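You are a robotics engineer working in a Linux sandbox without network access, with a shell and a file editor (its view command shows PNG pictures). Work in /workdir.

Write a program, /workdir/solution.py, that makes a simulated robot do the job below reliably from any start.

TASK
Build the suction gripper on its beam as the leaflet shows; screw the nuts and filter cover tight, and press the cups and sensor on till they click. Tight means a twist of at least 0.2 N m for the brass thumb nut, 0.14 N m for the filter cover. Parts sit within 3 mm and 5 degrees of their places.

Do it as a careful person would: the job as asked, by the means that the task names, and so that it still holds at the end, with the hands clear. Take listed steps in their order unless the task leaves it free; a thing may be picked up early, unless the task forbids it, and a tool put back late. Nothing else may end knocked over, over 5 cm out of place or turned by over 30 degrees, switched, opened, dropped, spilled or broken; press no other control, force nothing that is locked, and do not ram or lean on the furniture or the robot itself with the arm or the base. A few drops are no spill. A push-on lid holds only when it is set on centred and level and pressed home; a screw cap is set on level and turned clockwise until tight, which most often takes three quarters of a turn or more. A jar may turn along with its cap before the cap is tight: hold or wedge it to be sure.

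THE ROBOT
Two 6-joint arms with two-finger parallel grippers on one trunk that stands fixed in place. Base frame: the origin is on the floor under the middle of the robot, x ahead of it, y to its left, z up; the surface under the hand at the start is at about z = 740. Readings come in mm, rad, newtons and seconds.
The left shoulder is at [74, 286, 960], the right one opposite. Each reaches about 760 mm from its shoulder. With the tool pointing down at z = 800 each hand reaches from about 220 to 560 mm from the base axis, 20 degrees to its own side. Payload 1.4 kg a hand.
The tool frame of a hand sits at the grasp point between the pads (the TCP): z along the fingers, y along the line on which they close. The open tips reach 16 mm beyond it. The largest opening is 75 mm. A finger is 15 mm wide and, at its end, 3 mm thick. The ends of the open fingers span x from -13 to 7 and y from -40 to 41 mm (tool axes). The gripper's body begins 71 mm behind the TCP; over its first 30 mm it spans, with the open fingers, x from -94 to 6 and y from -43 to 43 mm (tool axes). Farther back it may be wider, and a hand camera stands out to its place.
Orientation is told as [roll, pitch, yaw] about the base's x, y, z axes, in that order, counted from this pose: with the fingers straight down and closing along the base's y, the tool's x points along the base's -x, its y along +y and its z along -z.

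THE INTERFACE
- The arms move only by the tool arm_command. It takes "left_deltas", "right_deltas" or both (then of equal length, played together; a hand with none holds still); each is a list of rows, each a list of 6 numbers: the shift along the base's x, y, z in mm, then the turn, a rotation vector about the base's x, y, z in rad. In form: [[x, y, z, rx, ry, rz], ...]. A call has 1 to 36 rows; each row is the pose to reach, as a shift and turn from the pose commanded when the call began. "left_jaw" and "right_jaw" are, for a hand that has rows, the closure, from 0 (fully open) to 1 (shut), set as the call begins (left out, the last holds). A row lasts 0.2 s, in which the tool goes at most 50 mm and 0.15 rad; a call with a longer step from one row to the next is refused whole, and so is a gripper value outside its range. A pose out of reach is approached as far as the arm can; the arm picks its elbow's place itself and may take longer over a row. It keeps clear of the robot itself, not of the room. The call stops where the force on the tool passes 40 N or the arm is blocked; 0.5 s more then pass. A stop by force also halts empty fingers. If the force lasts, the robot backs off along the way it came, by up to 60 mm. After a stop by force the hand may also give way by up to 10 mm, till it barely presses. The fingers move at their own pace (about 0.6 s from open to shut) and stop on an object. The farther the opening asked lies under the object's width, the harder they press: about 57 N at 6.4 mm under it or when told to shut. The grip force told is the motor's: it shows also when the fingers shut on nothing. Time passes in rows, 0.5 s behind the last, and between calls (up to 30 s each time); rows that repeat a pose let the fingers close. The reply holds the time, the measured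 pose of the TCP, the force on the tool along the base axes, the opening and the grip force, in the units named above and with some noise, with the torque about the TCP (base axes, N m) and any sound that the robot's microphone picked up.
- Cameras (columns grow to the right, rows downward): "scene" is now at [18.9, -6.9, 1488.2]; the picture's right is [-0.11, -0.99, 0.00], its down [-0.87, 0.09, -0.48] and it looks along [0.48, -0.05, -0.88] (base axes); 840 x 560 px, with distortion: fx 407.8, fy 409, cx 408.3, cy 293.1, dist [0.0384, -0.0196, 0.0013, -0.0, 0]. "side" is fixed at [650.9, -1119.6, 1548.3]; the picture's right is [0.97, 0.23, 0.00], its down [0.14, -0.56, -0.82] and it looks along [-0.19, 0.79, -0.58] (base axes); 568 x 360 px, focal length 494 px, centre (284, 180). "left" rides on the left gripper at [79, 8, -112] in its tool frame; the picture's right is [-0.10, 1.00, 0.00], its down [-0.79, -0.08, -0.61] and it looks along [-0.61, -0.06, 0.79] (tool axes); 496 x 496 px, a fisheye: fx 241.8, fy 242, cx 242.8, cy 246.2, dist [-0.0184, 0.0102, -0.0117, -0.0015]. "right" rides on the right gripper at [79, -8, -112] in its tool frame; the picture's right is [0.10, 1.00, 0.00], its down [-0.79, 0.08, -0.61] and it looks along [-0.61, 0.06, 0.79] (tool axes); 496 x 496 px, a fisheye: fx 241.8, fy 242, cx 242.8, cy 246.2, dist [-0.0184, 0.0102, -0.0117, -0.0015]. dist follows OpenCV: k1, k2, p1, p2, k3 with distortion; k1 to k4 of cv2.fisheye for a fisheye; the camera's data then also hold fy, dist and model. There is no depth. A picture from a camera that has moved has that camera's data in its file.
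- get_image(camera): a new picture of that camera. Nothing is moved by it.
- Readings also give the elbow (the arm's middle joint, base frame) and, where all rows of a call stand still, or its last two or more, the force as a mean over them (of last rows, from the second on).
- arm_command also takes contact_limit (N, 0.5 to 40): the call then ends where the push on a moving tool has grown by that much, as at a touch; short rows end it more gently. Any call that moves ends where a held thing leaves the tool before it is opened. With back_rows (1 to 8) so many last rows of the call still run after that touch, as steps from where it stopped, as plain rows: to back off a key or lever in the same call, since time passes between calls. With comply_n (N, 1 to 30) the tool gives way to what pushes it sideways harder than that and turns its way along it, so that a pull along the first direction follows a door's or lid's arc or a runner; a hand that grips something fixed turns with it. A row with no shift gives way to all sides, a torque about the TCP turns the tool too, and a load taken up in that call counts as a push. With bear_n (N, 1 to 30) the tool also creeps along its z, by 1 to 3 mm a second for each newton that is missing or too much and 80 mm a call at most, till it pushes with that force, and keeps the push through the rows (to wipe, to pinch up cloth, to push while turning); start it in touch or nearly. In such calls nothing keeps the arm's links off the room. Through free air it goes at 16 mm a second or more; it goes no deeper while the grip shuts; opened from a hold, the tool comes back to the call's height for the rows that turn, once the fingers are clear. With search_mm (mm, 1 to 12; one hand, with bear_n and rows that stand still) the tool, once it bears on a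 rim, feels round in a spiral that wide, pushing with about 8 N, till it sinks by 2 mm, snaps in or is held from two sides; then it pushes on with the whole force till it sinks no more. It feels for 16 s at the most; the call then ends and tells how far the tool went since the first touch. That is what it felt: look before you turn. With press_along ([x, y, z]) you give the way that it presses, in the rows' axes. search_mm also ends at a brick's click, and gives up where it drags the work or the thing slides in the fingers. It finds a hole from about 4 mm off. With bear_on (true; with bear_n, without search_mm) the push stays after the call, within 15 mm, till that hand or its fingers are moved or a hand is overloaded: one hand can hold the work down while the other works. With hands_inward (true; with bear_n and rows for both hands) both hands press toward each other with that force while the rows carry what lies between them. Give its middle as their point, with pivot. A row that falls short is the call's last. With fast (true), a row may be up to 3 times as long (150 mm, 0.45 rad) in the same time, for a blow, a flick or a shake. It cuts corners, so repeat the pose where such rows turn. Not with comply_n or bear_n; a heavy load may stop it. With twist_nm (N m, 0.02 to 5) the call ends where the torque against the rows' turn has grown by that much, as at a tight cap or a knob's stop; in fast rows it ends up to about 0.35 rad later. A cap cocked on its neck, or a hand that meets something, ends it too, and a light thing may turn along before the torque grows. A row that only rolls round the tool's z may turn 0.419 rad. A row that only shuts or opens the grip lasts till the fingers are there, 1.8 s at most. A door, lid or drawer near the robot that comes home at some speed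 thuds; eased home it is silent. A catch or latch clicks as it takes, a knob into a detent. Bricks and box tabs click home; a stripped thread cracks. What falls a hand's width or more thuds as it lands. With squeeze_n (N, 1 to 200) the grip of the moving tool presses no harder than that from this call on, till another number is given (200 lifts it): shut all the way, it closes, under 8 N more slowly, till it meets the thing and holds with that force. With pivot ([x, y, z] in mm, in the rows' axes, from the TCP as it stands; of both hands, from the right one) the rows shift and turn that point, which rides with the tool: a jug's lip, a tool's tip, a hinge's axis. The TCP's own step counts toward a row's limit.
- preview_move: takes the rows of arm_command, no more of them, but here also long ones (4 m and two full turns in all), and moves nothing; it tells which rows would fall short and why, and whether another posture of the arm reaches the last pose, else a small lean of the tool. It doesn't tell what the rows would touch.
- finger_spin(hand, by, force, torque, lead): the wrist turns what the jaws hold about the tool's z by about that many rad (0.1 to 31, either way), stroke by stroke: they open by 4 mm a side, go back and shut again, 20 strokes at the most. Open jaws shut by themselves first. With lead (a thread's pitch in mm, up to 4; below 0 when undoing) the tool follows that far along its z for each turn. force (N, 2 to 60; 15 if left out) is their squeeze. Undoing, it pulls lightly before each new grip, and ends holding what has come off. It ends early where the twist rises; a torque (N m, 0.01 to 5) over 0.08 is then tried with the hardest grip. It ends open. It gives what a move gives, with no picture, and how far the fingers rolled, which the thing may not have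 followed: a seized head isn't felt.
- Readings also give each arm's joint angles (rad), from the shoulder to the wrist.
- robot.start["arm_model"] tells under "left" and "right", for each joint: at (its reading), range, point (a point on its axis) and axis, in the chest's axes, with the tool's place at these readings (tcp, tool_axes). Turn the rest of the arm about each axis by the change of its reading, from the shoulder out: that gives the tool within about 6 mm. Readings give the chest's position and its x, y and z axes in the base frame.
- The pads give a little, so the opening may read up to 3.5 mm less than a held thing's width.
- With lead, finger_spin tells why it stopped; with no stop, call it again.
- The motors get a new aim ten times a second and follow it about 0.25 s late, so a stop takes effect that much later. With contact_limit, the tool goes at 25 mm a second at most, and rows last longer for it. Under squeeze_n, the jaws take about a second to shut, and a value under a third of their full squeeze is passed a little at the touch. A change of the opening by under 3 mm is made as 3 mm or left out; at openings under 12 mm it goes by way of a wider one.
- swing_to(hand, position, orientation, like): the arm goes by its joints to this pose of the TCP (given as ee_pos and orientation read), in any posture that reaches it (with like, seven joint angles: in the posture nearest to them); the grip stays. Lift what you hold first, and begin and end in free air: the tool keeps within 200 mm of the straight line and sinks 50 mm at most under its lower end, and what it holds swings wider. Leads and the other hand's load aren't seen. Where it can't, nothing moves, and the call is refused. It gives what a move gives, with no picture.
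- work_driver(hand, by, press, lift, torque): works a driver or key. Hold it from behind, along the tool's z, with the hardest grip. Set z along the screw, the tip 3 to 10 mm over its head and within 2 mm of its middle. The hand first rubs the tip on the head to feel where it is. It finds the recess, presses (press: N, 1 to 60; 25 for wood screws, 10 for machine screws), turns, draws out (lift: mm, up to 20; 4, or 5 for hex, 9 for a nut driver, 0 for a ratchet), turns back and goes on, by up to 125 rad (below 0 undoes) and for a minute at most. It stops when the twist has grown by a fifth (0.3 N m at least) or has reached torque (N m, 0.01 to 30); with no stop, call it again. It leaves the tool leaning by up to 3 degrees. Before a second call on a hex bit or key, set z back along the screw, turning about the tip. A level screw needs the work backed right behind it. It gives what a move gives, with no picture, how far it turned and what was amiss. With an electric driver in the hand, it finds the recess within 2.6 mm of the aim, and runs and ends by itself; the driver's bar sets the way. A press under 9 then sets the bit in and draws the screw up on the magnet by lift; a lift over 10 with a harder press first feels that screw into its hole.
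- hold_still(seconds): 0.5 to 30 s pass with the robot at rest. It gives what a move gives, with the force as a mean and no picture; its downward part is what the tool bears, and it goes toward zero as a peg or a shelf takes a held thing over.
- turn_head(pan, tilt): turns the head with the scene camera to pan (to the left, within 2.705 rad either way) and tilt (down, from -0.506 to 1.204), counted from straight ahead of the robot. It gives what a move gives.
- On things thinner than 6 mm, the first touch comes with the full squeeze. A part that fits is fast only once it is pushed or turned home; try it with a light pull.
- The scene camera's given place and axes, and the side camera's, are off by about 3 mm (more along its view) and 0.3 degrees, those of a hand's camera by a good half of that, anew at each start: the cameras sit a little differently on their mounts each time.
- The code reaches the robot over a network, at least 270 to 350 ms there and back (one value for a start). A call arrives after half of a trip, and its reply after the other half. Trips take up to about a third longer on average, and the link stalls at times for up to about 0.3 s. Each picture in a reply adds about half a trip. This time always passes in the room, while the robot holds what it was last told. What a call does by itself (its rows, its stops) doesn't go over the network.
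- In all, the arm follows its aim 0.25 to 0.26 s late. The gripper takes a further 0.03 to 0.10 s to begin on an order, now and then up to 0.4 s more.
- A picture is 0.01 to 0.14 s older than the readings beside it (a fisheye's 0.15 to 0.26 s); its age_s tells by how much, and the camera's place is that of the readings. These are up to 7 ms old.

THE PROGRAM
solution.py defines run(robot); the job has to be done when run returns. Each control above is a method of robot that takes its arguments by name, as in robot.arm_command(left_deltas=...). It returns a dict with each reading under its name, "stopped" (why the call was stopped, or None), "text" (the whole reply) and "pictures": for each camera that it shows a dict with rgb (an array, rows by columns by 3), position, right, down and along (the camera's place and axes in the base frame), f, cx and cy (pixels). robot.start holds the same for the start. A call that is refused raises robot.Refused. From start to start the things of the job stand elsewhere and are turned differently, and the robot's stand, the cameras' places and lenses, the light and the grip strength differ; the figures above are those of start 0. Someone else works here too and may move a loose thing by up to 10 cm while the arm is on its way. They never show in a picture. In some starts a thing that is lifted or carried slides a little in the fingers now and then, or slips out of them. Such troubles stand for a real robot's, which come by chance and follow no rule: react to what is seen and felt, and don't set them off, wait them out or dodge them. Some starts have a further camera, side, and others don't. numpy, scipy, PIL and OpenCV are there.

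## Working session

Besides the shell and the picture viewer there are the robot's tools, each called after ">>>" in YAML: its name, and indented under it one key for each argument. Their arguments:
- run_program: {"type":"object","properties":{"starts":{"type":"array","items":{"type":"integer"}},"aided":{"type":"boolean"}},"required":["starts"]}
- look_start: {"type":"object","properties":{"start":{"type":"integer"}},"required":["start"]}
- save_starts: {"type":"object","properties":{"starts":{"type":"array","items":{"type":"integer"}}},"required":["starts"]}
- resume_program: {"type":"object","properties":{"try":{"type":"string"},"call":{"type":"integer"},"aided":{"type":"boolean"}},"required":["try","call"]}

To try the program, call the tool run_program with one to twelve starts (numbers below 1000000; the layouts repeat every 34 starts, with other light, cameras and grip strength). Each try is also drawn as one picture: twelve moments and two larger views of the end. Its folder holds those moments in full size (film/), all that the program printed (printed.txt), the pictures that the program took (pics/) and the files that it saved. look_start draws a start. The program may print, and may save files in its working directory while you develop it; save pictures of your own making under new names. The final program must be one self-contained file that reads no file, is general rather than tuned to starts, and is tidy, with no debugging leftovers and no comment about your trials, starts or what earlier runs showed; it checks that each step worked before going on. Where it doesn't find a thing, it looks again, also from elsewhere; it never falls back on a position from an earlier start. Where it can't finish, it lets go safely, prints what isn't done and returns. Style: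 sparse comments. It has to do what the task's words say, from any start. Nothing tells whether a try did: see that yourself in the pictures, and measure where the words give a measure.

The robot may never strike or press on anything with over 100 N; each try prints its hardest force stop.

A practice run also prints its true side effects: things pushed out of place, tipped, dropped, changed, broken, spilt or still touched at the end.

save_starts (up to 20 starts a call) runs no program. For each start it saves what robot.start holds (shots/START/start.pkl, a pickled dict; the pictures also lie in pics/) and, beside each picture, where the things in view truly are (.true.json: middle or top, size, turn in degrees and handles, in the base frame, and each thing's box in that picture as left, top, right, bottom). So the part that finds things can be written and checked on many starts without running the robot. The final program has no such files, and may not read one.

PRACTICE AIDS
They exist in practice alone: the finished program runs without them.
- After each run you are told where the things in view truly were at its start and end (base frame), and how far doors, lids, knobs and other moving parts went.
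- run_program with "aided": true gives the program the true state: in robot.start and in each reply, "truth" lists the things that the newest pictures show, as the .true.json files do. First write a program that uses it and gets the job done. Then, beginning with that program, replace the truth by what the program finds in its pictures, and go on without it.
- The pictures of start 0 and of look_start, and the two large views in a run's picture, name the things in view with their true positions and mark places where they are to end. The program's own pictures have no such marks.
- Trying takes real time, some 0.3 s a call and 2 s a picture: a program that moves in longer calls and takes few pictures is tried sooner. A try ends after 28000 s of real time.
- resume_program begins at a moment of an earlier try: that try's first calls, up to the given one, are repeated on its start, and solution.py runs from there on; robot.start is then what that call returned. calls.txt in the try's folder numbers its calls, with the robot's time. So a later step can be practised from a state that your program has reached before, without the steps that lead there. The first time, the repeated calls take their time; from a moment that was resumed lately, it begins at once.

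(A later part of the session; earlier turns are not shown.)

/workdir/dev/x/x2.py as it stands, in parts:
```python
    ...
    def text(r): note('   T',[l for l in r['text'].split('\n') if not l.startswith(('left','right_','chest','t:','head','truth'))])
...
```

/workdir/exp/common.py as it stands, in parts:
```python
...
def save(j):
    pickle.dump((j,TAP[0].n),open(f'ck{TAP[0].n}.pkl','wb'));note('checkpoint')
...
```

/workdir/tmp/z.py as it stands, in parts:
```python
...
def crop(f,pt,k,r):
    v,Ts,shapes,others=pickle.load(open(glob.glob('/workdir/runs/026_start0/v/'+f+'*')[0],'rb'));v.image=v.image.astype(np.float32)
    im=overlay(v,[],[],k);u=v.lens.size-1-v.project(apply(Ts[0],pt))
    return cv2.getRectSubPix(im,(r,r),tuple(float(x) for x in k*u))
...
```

```bash
cd /workdir; cmp solution.py final_1046.py && echo same; ls runs/056_start136 runs/056_start136/film; python3 - <<'EOF'
from PIL import Image
import glob
for f in sorted(glob.glob('/workdir/runs/056_start136/film/*')): print(f, Image.open(f).size)
print(Image.open('/workdir/runs/056_start136/film.png').size)
EOF
head -5 runs/056_start137/calls.txt; tail -3 runs/056_start137/calls.txt; ls runs/056_start137/pics | tail -4
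```

```text
same
runs/056_start136:
calls.txt
film
film.png
pics
printed.txt
solution.py

runs/056_start136/film:
00_0s.png
01_63s.png
02_161s.png
03_251s.png
04_390s.png
05_604s.png
06_929s.png
07_1149s.png
08_1420s.png
09_1753s.png
10_2270s.png
11_2766s.png
/workdir/runs/056_start136/film/00_0s.png (640, 400)
/workdir/runs/056_start136/film/01_63s.png (640, 400)
/workdir/runs/056_start136/film/02_161s.png (640, 400)
/workdir/runs/056_start136/film/03_251s.png (640, 400)
/workdir/runs/056_start136/film/04_390s.png (640, 400)
/workdir/runs/056_start136/film/05_604s.png (640, 400)
/workdir/runs/056_start136/film/06_929s.png (640, 400)
/workdir/runs/056_start136/film/07_1149s.png (640, 400)
/workdir/runs/056_start136/film/08_1420s.png (640, 400)
/workdir/runs/056_start136/film/09_1753s.png (640, 400)
/workdir/runs/056_start136/film/10_2270s.png (640, 400)
/workdir/runs/056_start136/film/11_2766s.png (640, 400)
(1280, 1000)
1 4.4 s arm_command
2 7.7 s arm_command
3 8.0 s get_image
4 11.1 s arm_command
5 11.4 s get_image
1202 2878.6 s arm_command
1203 2880.7 s arm_command
1204 2885.7 s arm_command
994_right.json
994_right.png
996_right.json
996_right.png
```

View /workdir/runs/056_start137/film.png

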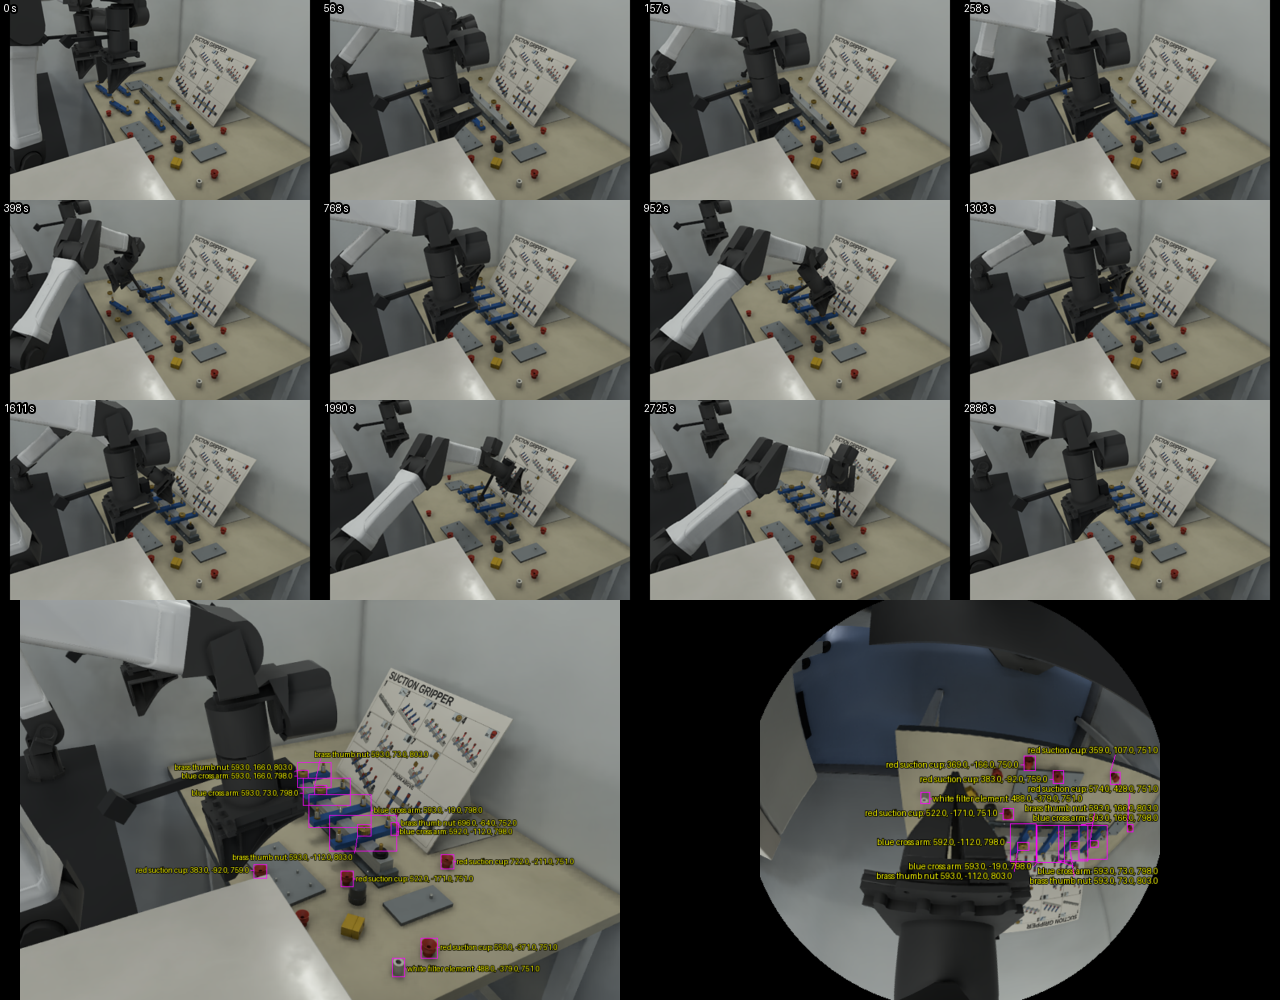

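```bash
cd /workdir; awk '$2>1570 && $2<1720' runs/056_start137/calls.txt | awk '{printf "%s:%s:%s ", $1,$2,substr($4,1,3)}'; echo; python3 - <<'EOF'
from PIL import Image, ImageDraw
import glob,re,os
d='/workdir/runs/056_start137/'
t={int(l.split()[0]):float(l.split()[1]) for l in open(d+'calls.txt')}
fs=sorted([(int(os.path.basename(f).split('_')[0]),f) for f in glob.glob(d+'pics/*.png')])
sel=[(n,f) for n,f in fs if 1575<t.get(n,0)<1680]
print([(n,t[n],f[-9:]) for n,f in sel])
sel=sel[:20]
W=Image.new('RGB',(5*300,4*300))
for k,(n,f) in enumerate(sel):
    im=Image.open(f).rotate(180).crop((130,110,380,360)).resize((300,300),Image.LANCZOS);ImageDraw.Draw(im).text((3,3),f'{n} {t[n]}',fill='yellow');W.paste(im,(k%5*300,k//5*300))
W.save('/workdir/tmp/m137.png')
W=Image.new('RGB',(4*480,3*400))
for k,s in enumerate(range(136,148)):
    f=sorted(glob.glob(f'/workdir/runs/056_start{s}/film/*'))[-1]
    im=Image.open(f'/workdir/runs/056_start{s}/film.png').crop((640,600,1280,1000))
    im=Image.open(f).crop((160,100,520,400)).resize((480,400),Image.LANCZOS);ImageDraw.Draw(im).text((3,3),str(s),fill='yellow');W.paste(im,(k%4*480,k//4*400))
W.save('/workdir/tmp/ends.png')
EOF
```

```text
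636:1570.6:arm 637:1572.2:arm 638:1573.5:arm 639:1574.9:arm 640:1577.4:arm 641:1577.7:get 642:1582.3:arm 643:1582.6:get 644:1585.1:arm 645:1585.4:get 646:1588.0:arm 647:1589.5:arm 648:1590.9:arm 649:1592.4:arm 650:1593.8:arm 651:1595.3:arm 652:1596.8:arm 653:1598.8:arm 654:1600.9:arm 655:1603.3:arm 656:1608.0:arm 657:1608.3:get 658:1610.7:arm 659:1612.1:arm 660:1613.6:arm 661:1615.0:arm 662:1616.5:arm 663:1617.9:arm 664:1618.3:get 665:1620.5:arm 666:1622.0:arm 667:1623.4:arm 668:1624.8:arm 669:1626.3:arm 670:1631.0:arm 671:1631.3:get 672:1633.5:arm 673:1635.6:arm 674:1637.0:arm 675:1638.5:arm 676:1638.8:get 677:1640.7:arm 678:1642.1:arm 679:1643.6:arm 680:1645.0:arm 681:1649.7:arm 682:1650.0:get 683:1652.2:arm 684:1654.7:arm 685:1656.5:arm 686:1658.6:arm 687:1660.0:arm 688:1661.5:arm 689:1662.9:arm 690:1663.2:get 691:1665.0:arm 692:1666.5:arm 693:1671.1:arm 694:1671.5:get 695:1673.2:arm 696:1674.8:arm 697:1677.3:arm 698:1677.6:get 699:1680.0:arm 700:1680.4:get 701:1683.9:arm 702:1684.2:get 703:1689.4:arm 704:1689.7:get 705:1693.0:arm 706:1695.4:arm 707:1701.3:arm 708:1706.6:arm 709:1708.8:arm 710:1709.2:get 711:1711.9:arm 712:1714.0:arm 713:1714.3:get 714:1718.3:arm 715:1719.7:arm 
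[(651, 1595.3, '_left.png'), (656, 1608.0, '_left.png'), (686, 1658.6, '_left.png')]
```

View /workdir/tmp/m137.png

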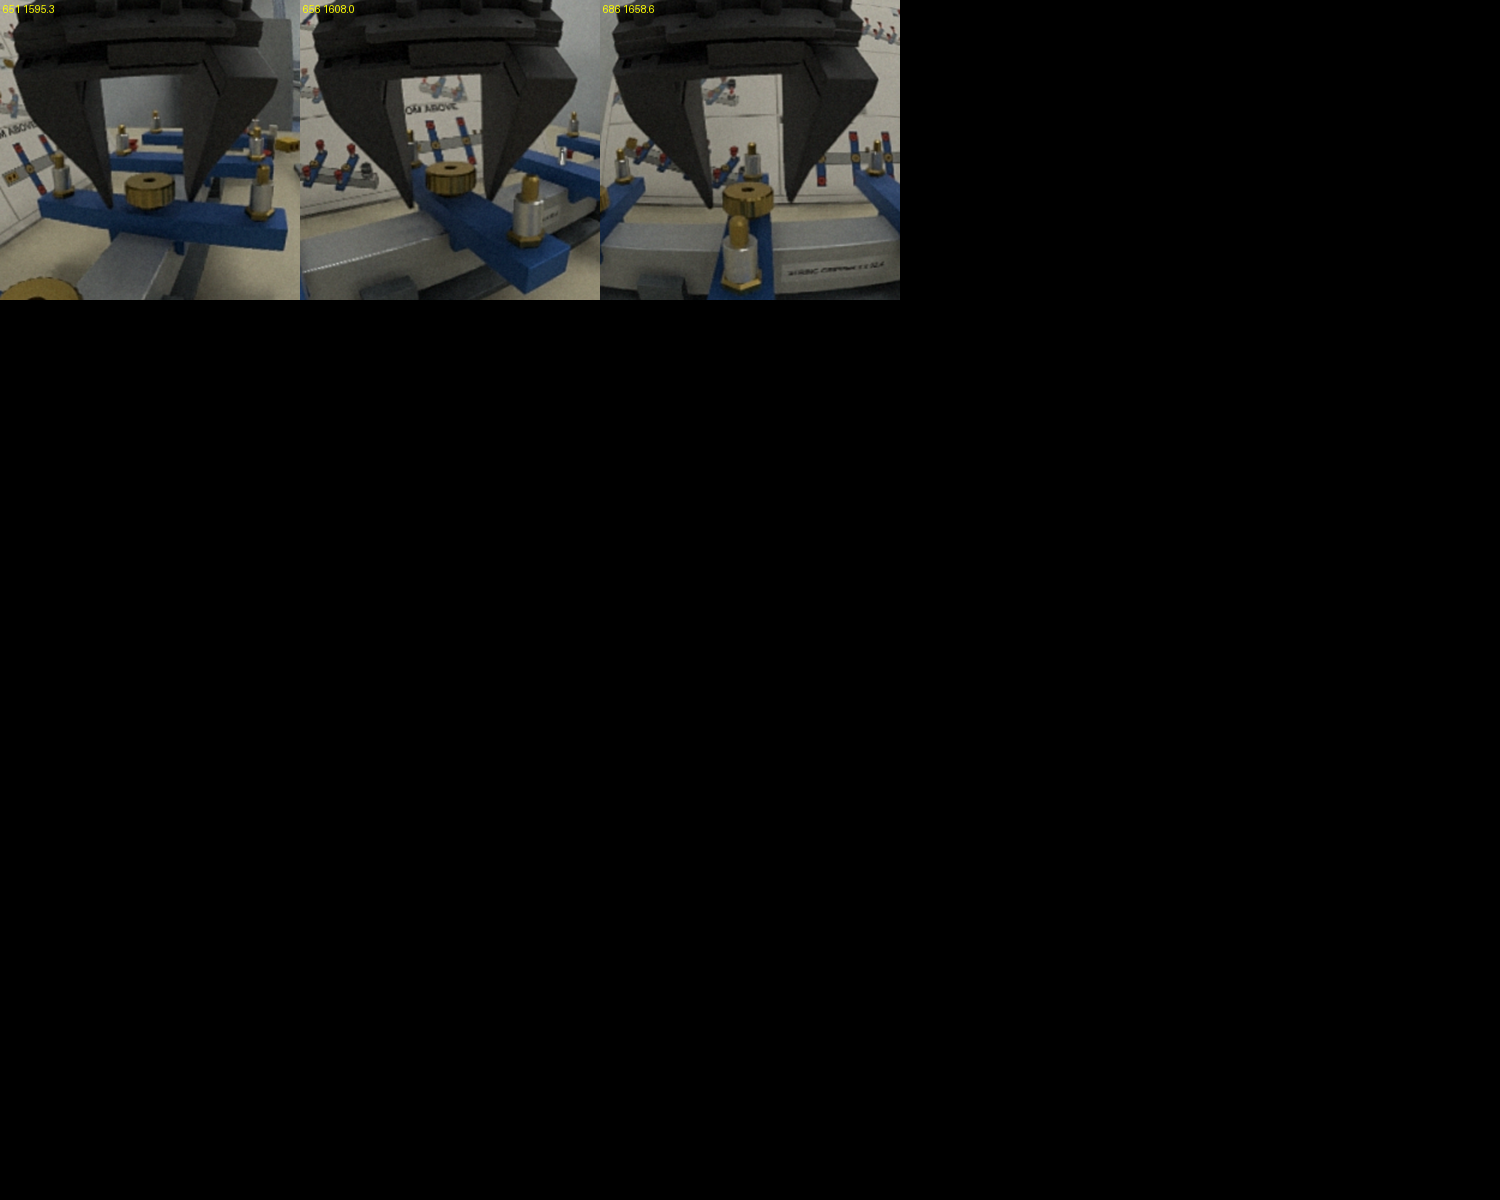

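View /workdir/tmp/ends.png

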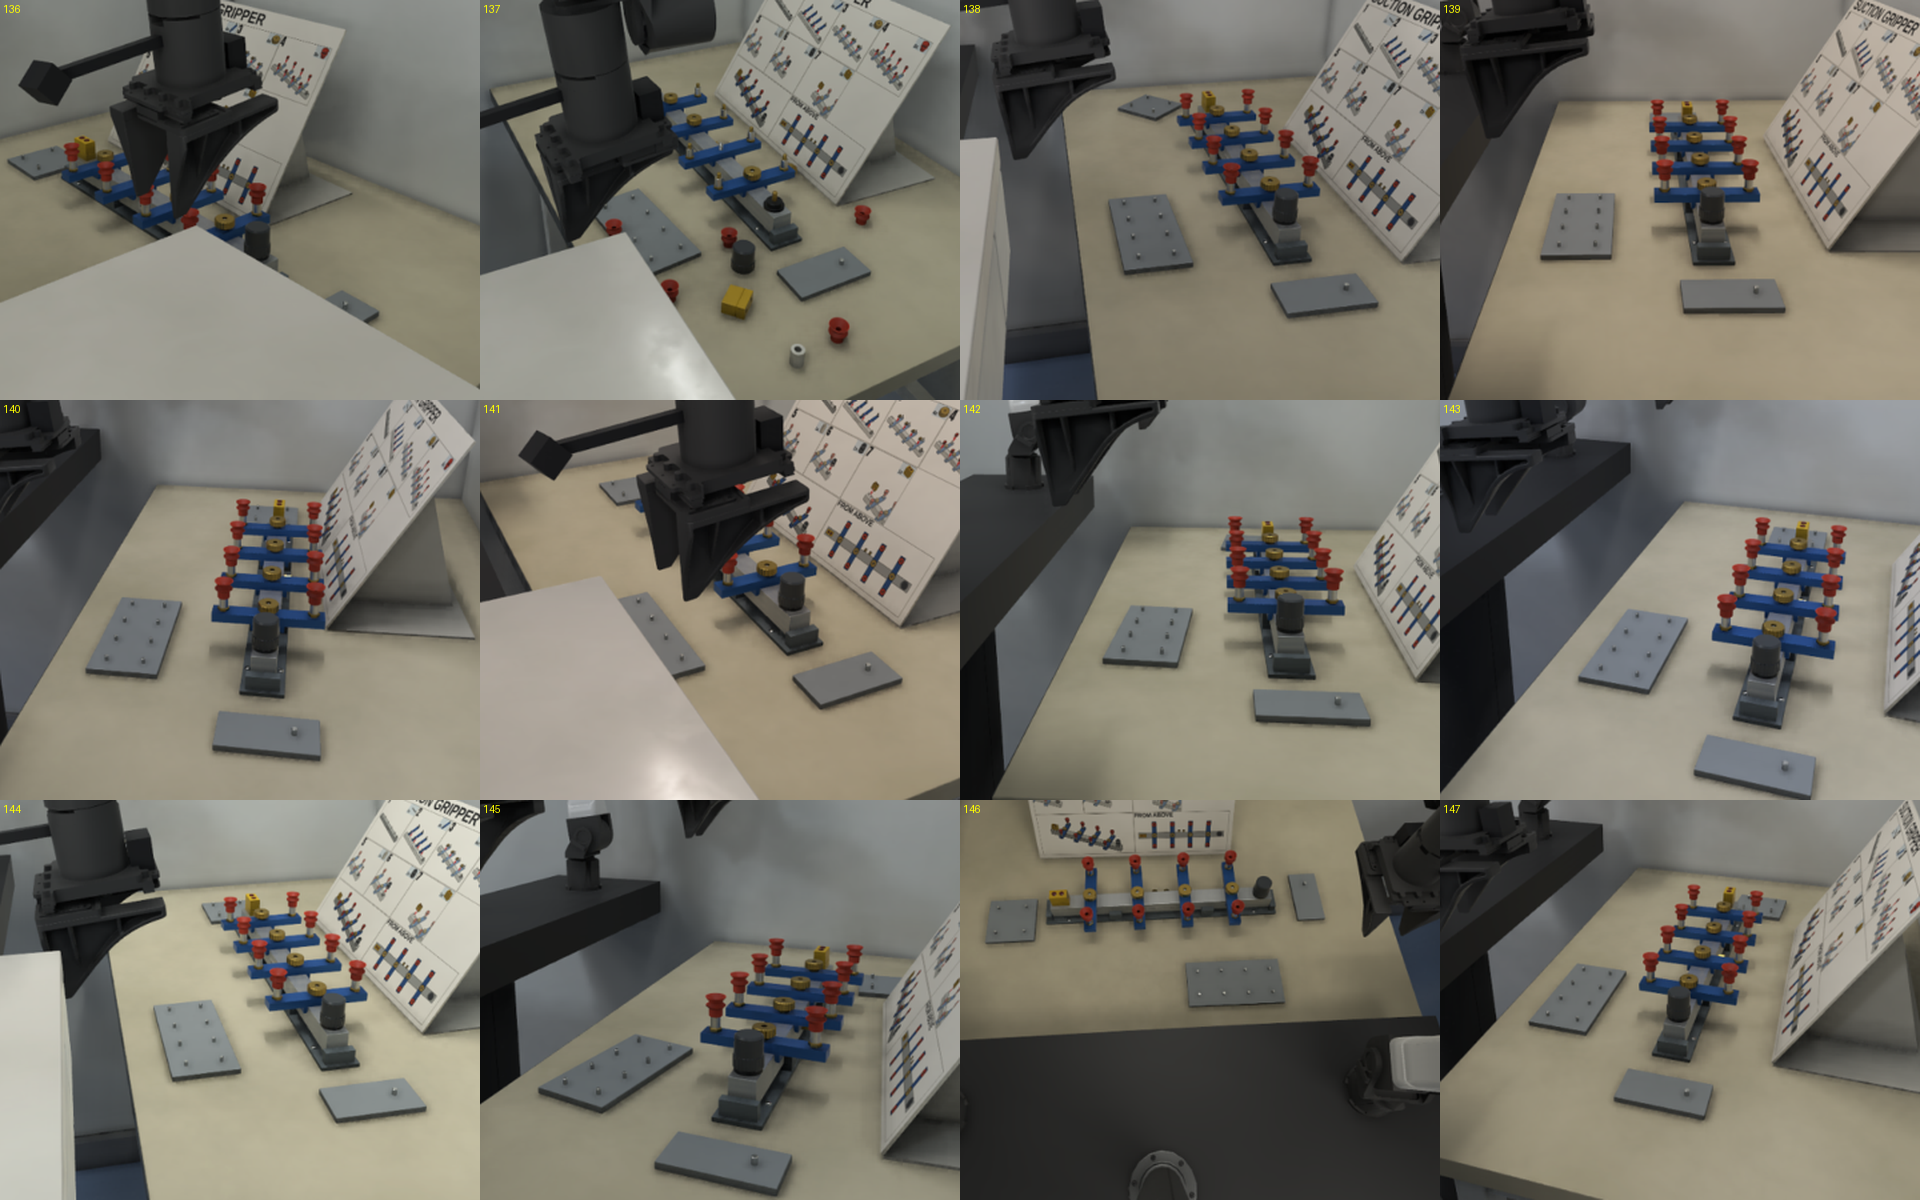

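```bash
cd /workdir; python3 - <<'EOF'
from PIL import Image, ImageDraw
import glob,re,os,json
def pics(s):
    d=f'/workdir/runs/056_start{s}/'
    g=[(int(l.split()[0]),float(l.split()[1])) for l in open(d+'calls.txt') if 'get_image' in l]
    fs=sorted([(int(os.path.basename(f).split('_')[0]),f) for f in glob.glob(d+'pics/*.png')])
    fs=[f for n,f in fs if n>0]
    print(s,len(g),len(fs))
    return [(n,t,f) for (n,t),f in zip(g,fs)]
P=pics(137)
sel=[p for p in P if 1583<p[1]<1700][:15]
W=Image.new('RGB',(5*360,3*360))
for k,(n,t,f) in enumerate(sel):
    im=Image.open(f).rotate(180).crop((130,110,380,360)).resize((360,360),Image.LANCZOS);ImageDraw.Draw(im).text((3,3),f'{n} {t}',fill='yellow');W.paste(im,(k%5*360,k//5*360))
W.save('/workdir/tmp/m137.png')
W=Image.new('RGB',(3*600,2*500))
for r,s in enumerate((136,141)):
    P=pics(s)
    W.paste(Image.open(f'/workdir/runs/056_start{s}/film.png').crop((700,600,1180,1000)).resize((600,500),Image.LANCZOS),(0,r*500))
    for c,p in enumerate((P[-1],P[-8])):
        W.paste(Image.open(p[2]).rotate(180),(600+600*c,r*500))
W.save('/workdir/tmp/hidden.png')
EOF
```

```text
137 321 321
136 248 248
141 280 280
```

View /workdir/tmp/m137.png

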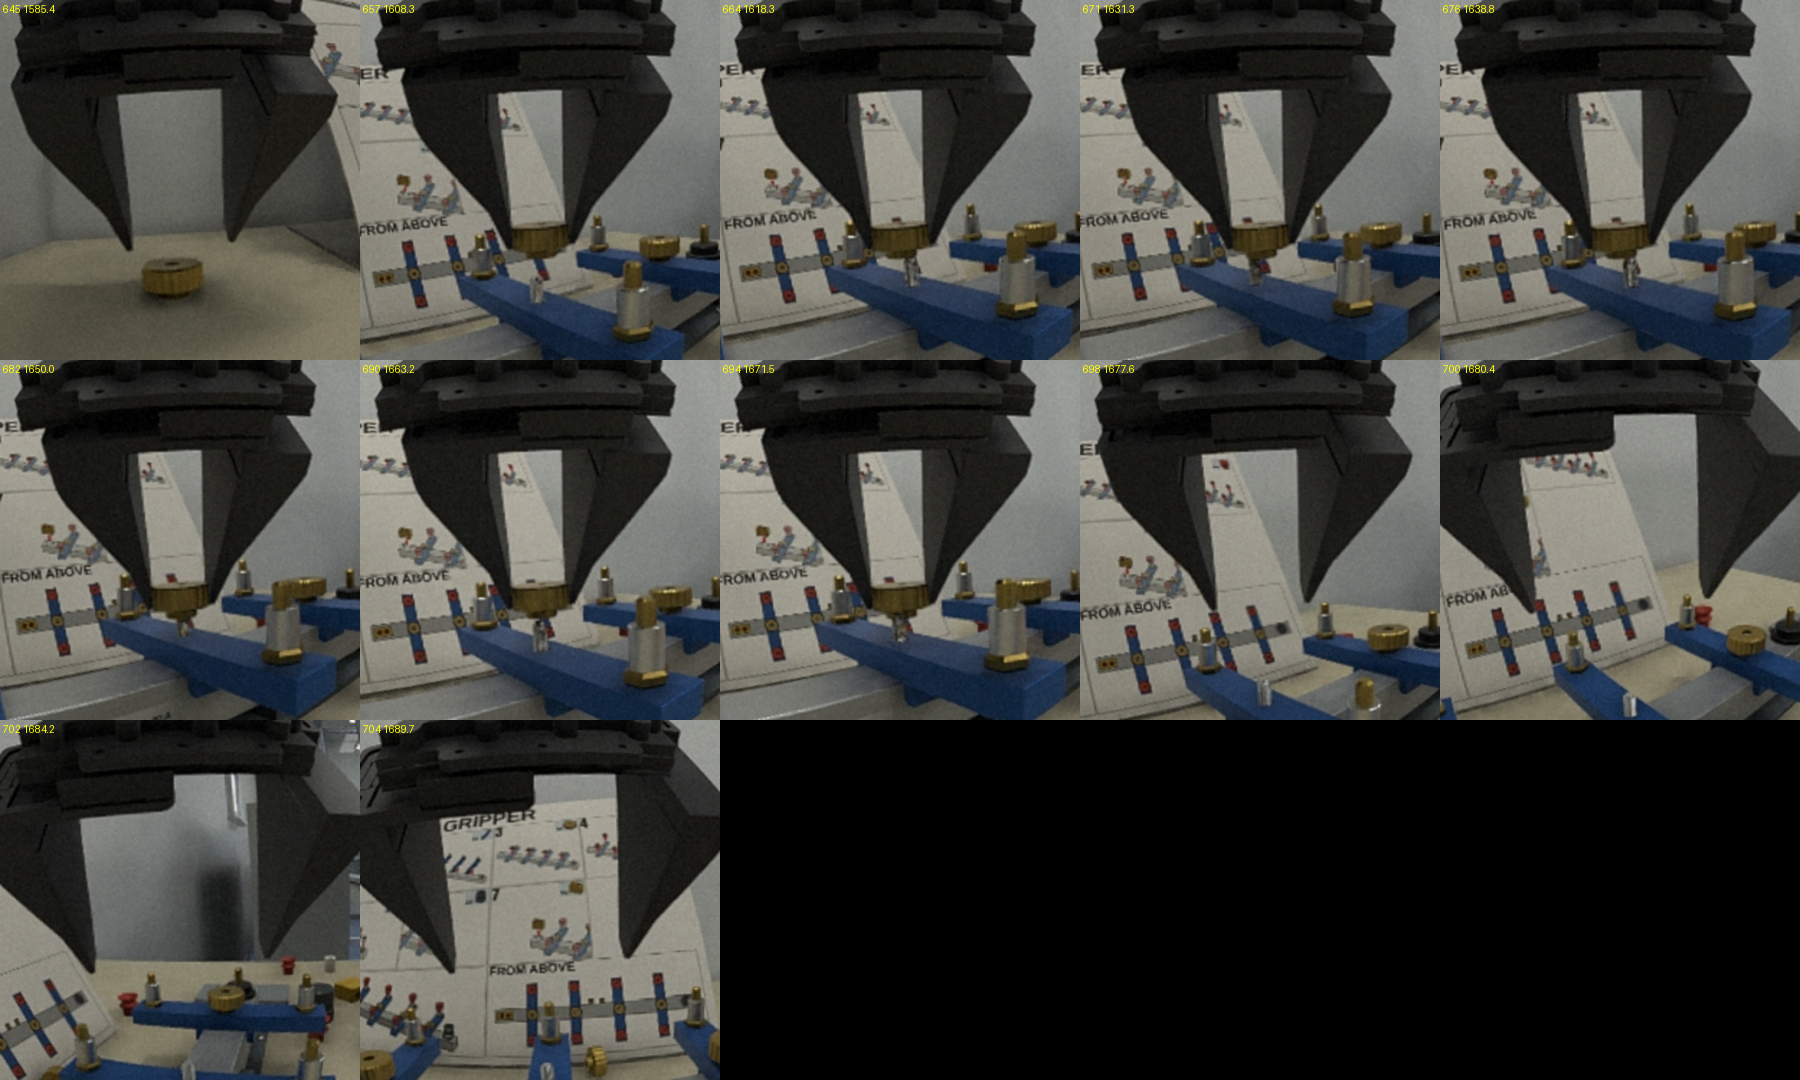

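View /workdir/tmp/hidden.png

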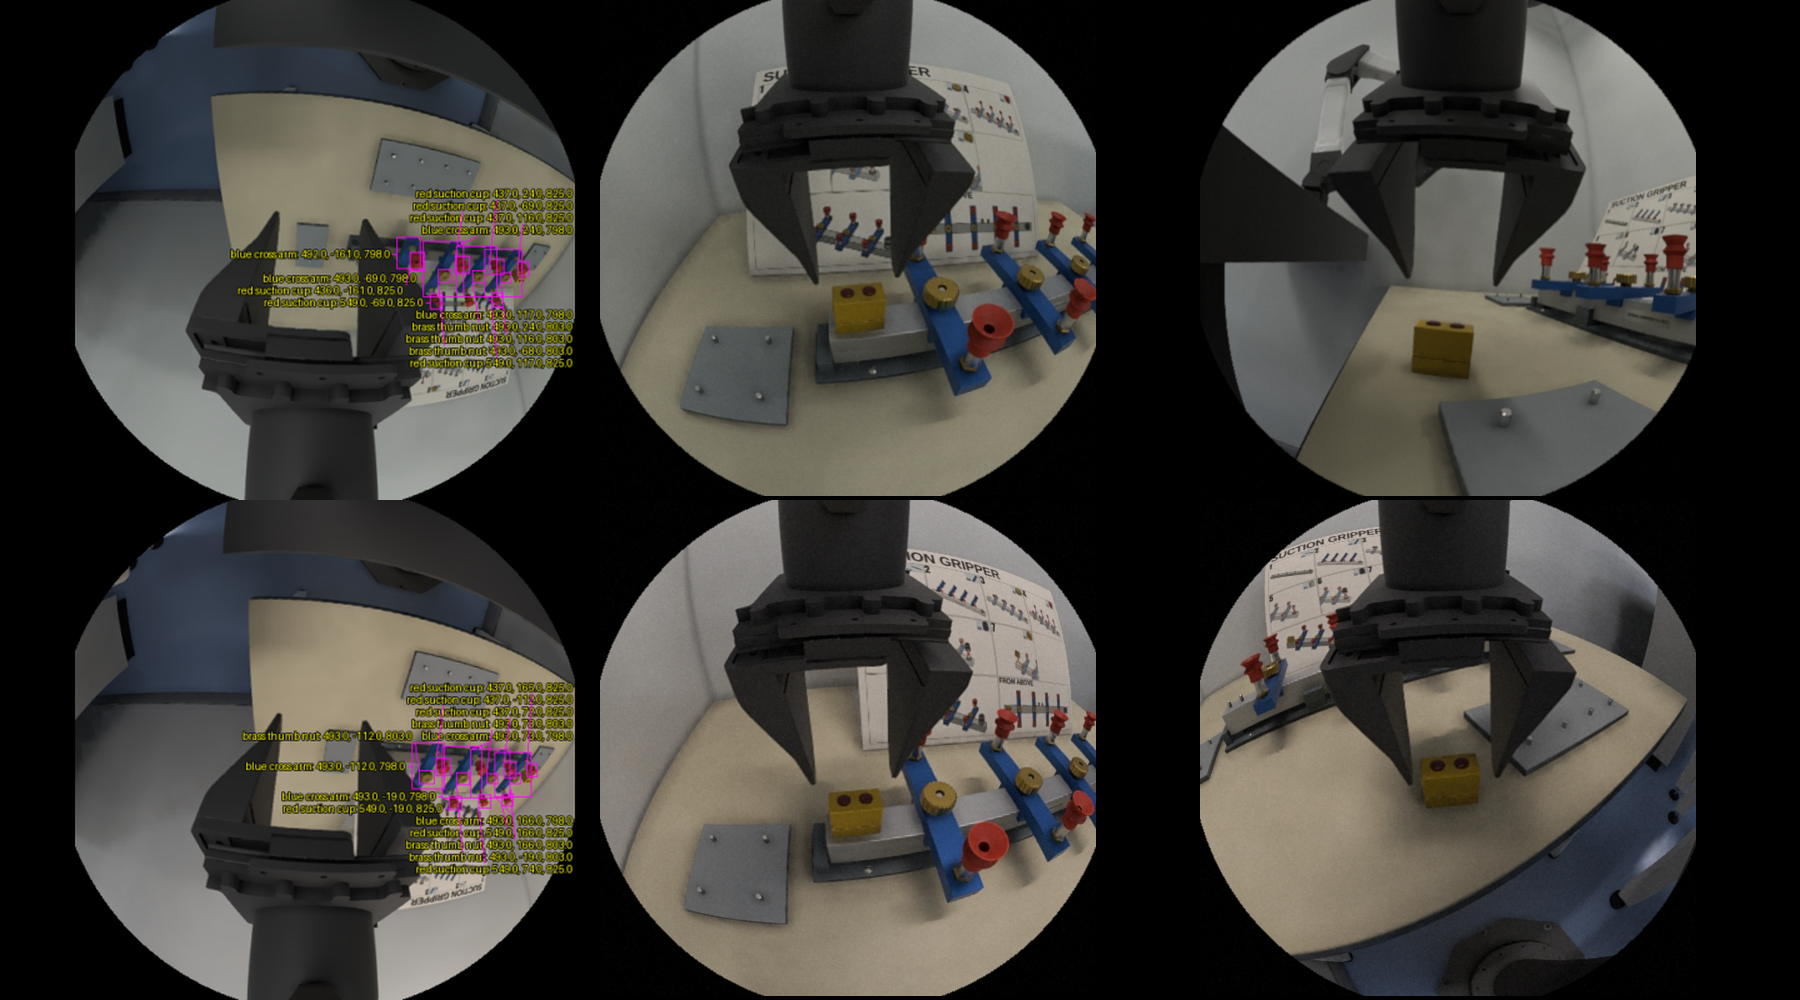

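```bash
cd /workdir; python3 - <<'EOF'
from PIL import Image, ImageDraw
import glob,re,os,json
def pics(s):
    d=f'/workdir/runs/056_start{s}/'
    g=[(int(l.split()[0]),float(l.split()[1])) for l in open(d+'calls.txt') if 'get_image' in l]
    fs=sorted([(int(os.path.basename(f).split('_')[0]),f) for f in glob.glob(d+'pics/*.png')])
    return [(n,t,f) for (n,t),f in zip(g,[f for n,f in fs if n>0])]
W=Image.new('RGB',(6*310,4*310))
def row(r,s,sel,box):
    for k,(n,t,f) in enumerate(sel[:6]):
        im=Image.open(f).rotate(180).crop(box).resize((310,310),Image.LANCZOS);ImageDraw.Draw(im).text((3,3),f'{s}: {n} {t}',fill='yellow');W.paste(im,(k*310,r*310))
P=pics(137);row(0,137,[p for p in P if 1630<p[1]<1680],(205,240,305,340))
P=pics(140);print([(n,t) for n,t,f in P if 1060<t<1330]);row(1,140,[p for p in P if 1060<p[1]<1330][:6],(60,60,440,440))
P=pics(142);print([(n,t) for n,t,f in P if 1540<t<1600]);row(2,142,[p for p in P if 1540<p[1]<1620][:6],(60,60,440,440))
P=pics(143);print([(n,t) for n,t,f in P if 2725<t<2800]);row(3,143,[p for p in P if 2735<p[1]<2820][:6],(60,60,440,440))
W.save('/workdir/tmp/troubles.png')
EOF
ls runs/056_start140/film
```

```text
[(428, 1064.1), (432, 1070.5), (435, 1076.6), (449, 1109.7), (517, 1301.3), (527, 1326.3)]
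[(633, 1544.5), (636, 1552.3), (638, 1555.1), (650, 1578.2), (653, 1586.3)]
[(1204, 2728.9), (1207, 2740.4), (1209, 2743.3), (1219, 2760.7), (1221, 2763.4), (1226, 2770.8), (1231, 2777.8), (1236, 2784.9), (1242, 2793.9)]
00_0s.png
01_65s.png
02_179s.png
03_284s.png
04_446s.png
05_859s.png
06_1066s.png
07_1464s.png
08_1803s.png
09_2218s.png
10_3028s.png
11_3273s.png
```

View /workdir/tmp/troubles.png

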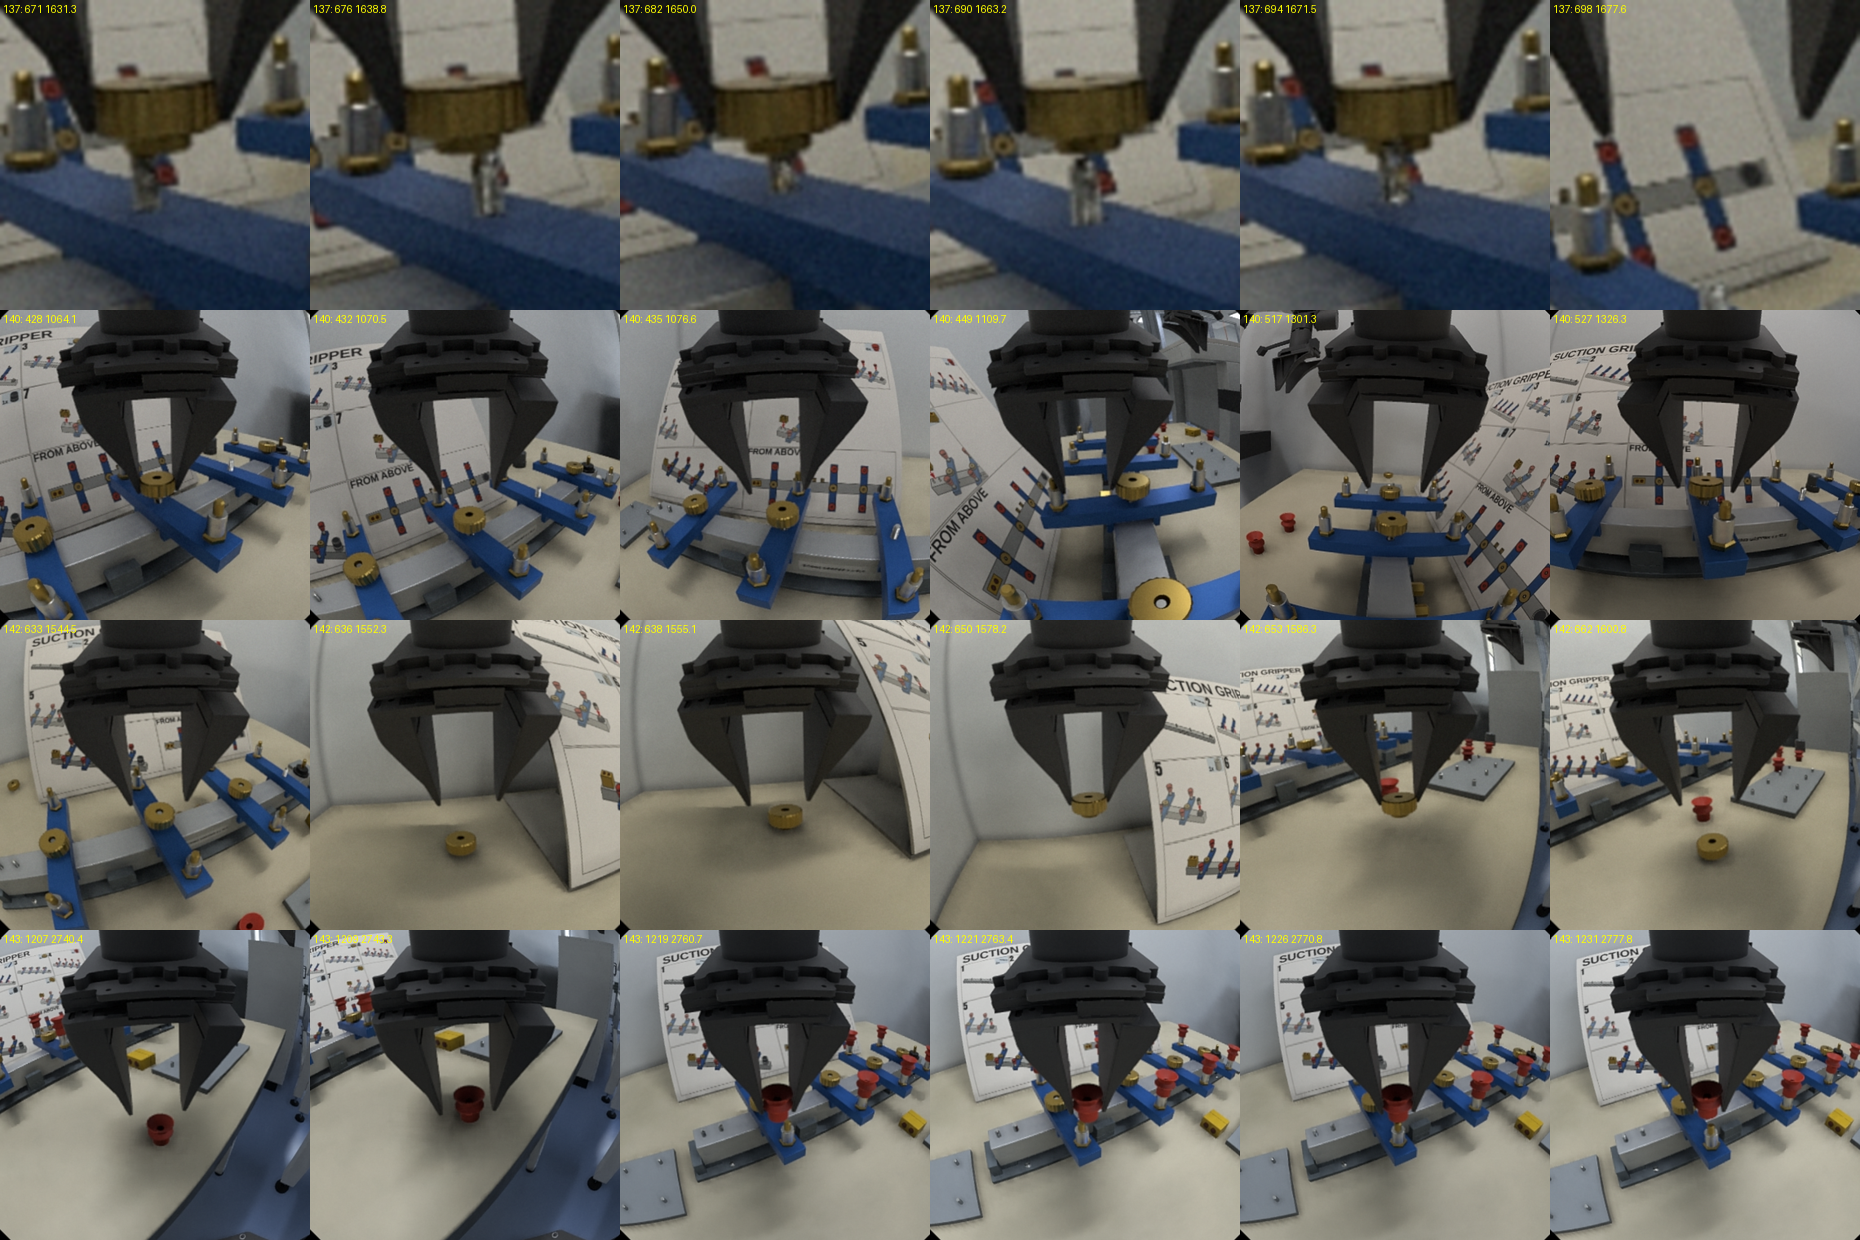

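```bash
cd /workdir; python3 - <<'EOF'
from PIL import Image, ImageDraw
import glob,os
def pics(s):
    d=f'/workdir/runs/056_start{s}/'
    g=[(int(l.split()[0]),float(l.split()[1])) for l in open(d+'calls.txt') if 'get_image' in l]
    fs=sorted([(int(os.path.basename(f).split('_')[0]),f) for f in glob.glob(d+'pics/*.png')])
    return [(n,t,f) for (n,t),f in zip(g,[f for n,f in fs if n>0])]
sel=[p for p in pics(143) if 2780<p[1]<2990][:24]
W=Image.new('RGB',(6*300,4*300))
for k,(n,t,f) in enumerate(sel):
    im=Image.open(f).rotate(180).crop((110,140,390,420)).resize((300,300),Image.LANCZOS);ImageDraw.Draw(im).text((3,3),f'{n} {t}',fill='yellow');W.paste(im,(k%6*300,k//6*300))
W.save('/workdir/tmp/m143.png')
EOF
cmp solution.py runs/056_start147/solution.py && echo "solution.py is the file that was run"; grep -n -i -E "open\(|pickle|truth|debug|start [0-9]|trial" solution.py
```

```text
solution.py is the file that was run
```

View /workdir/tmp/m143.png

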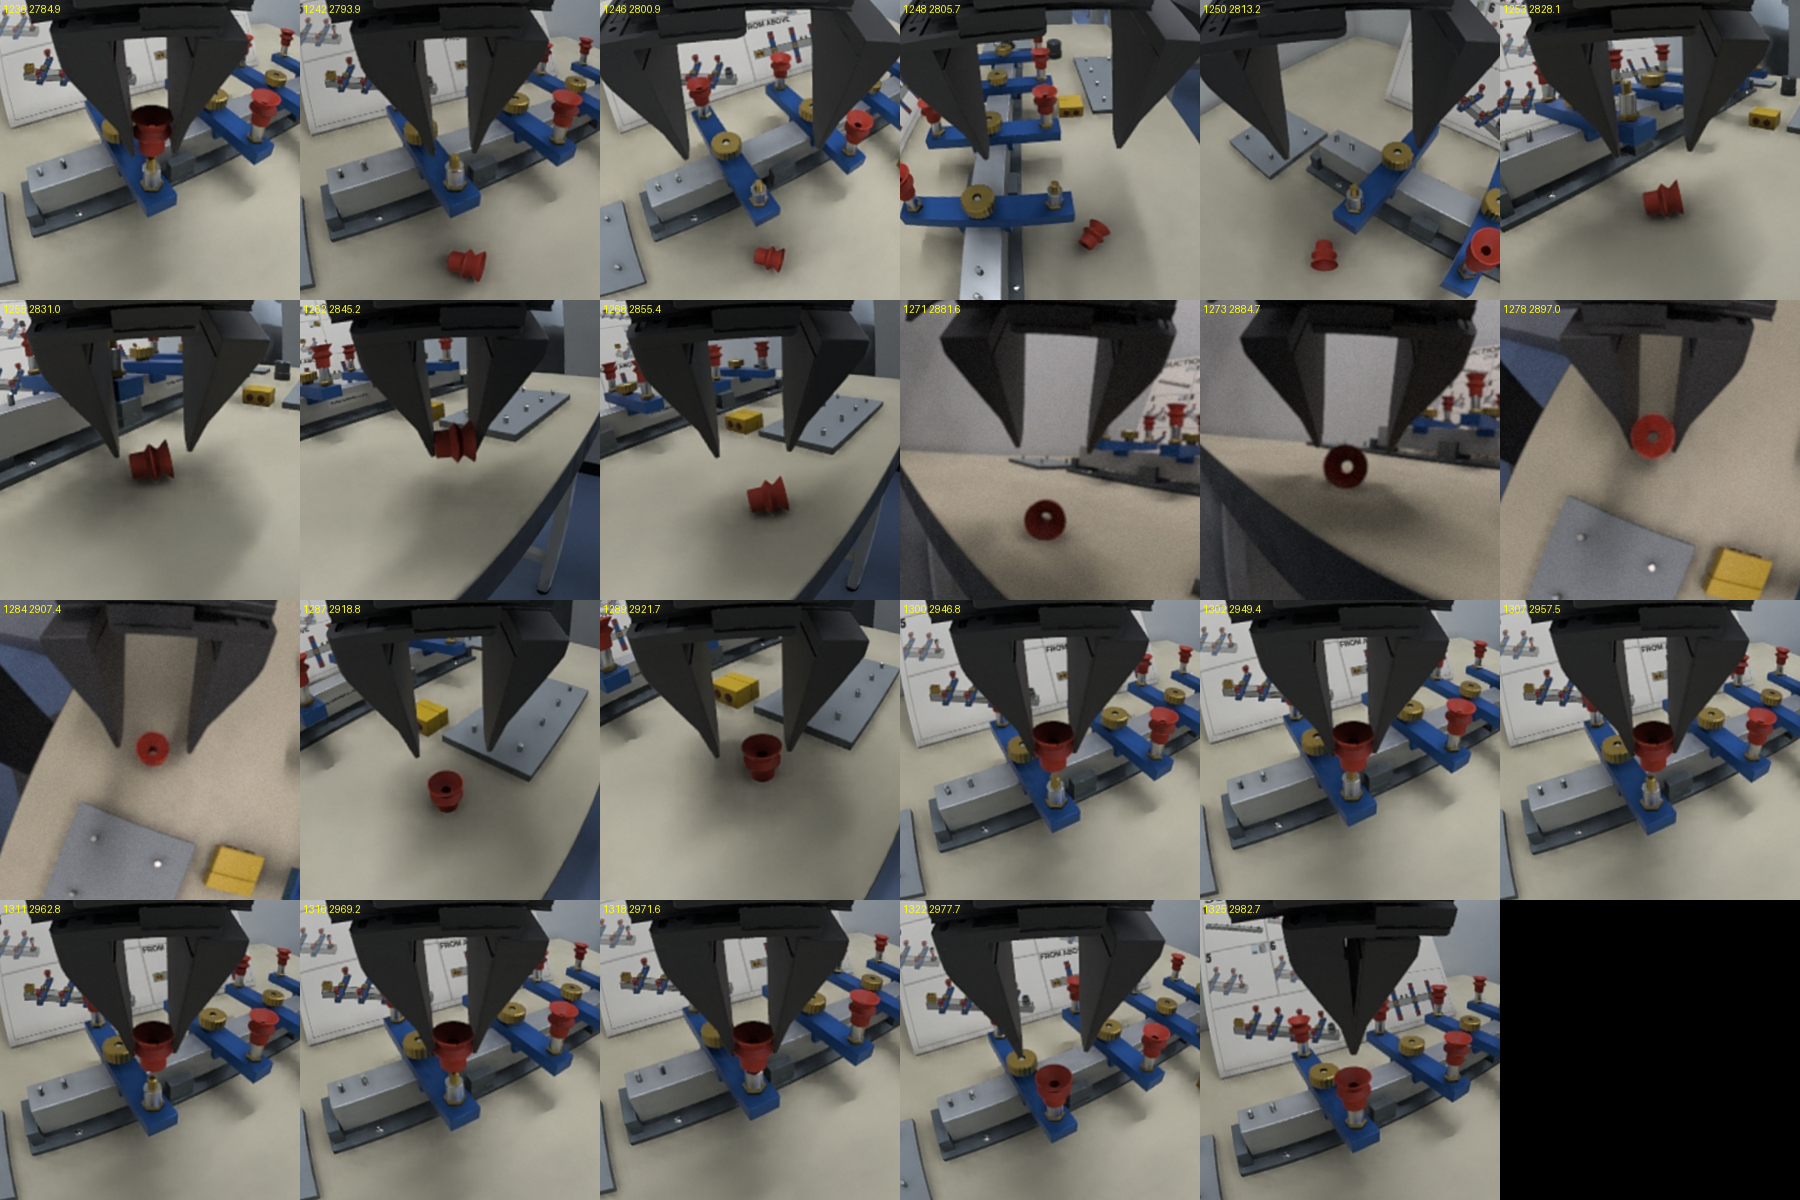

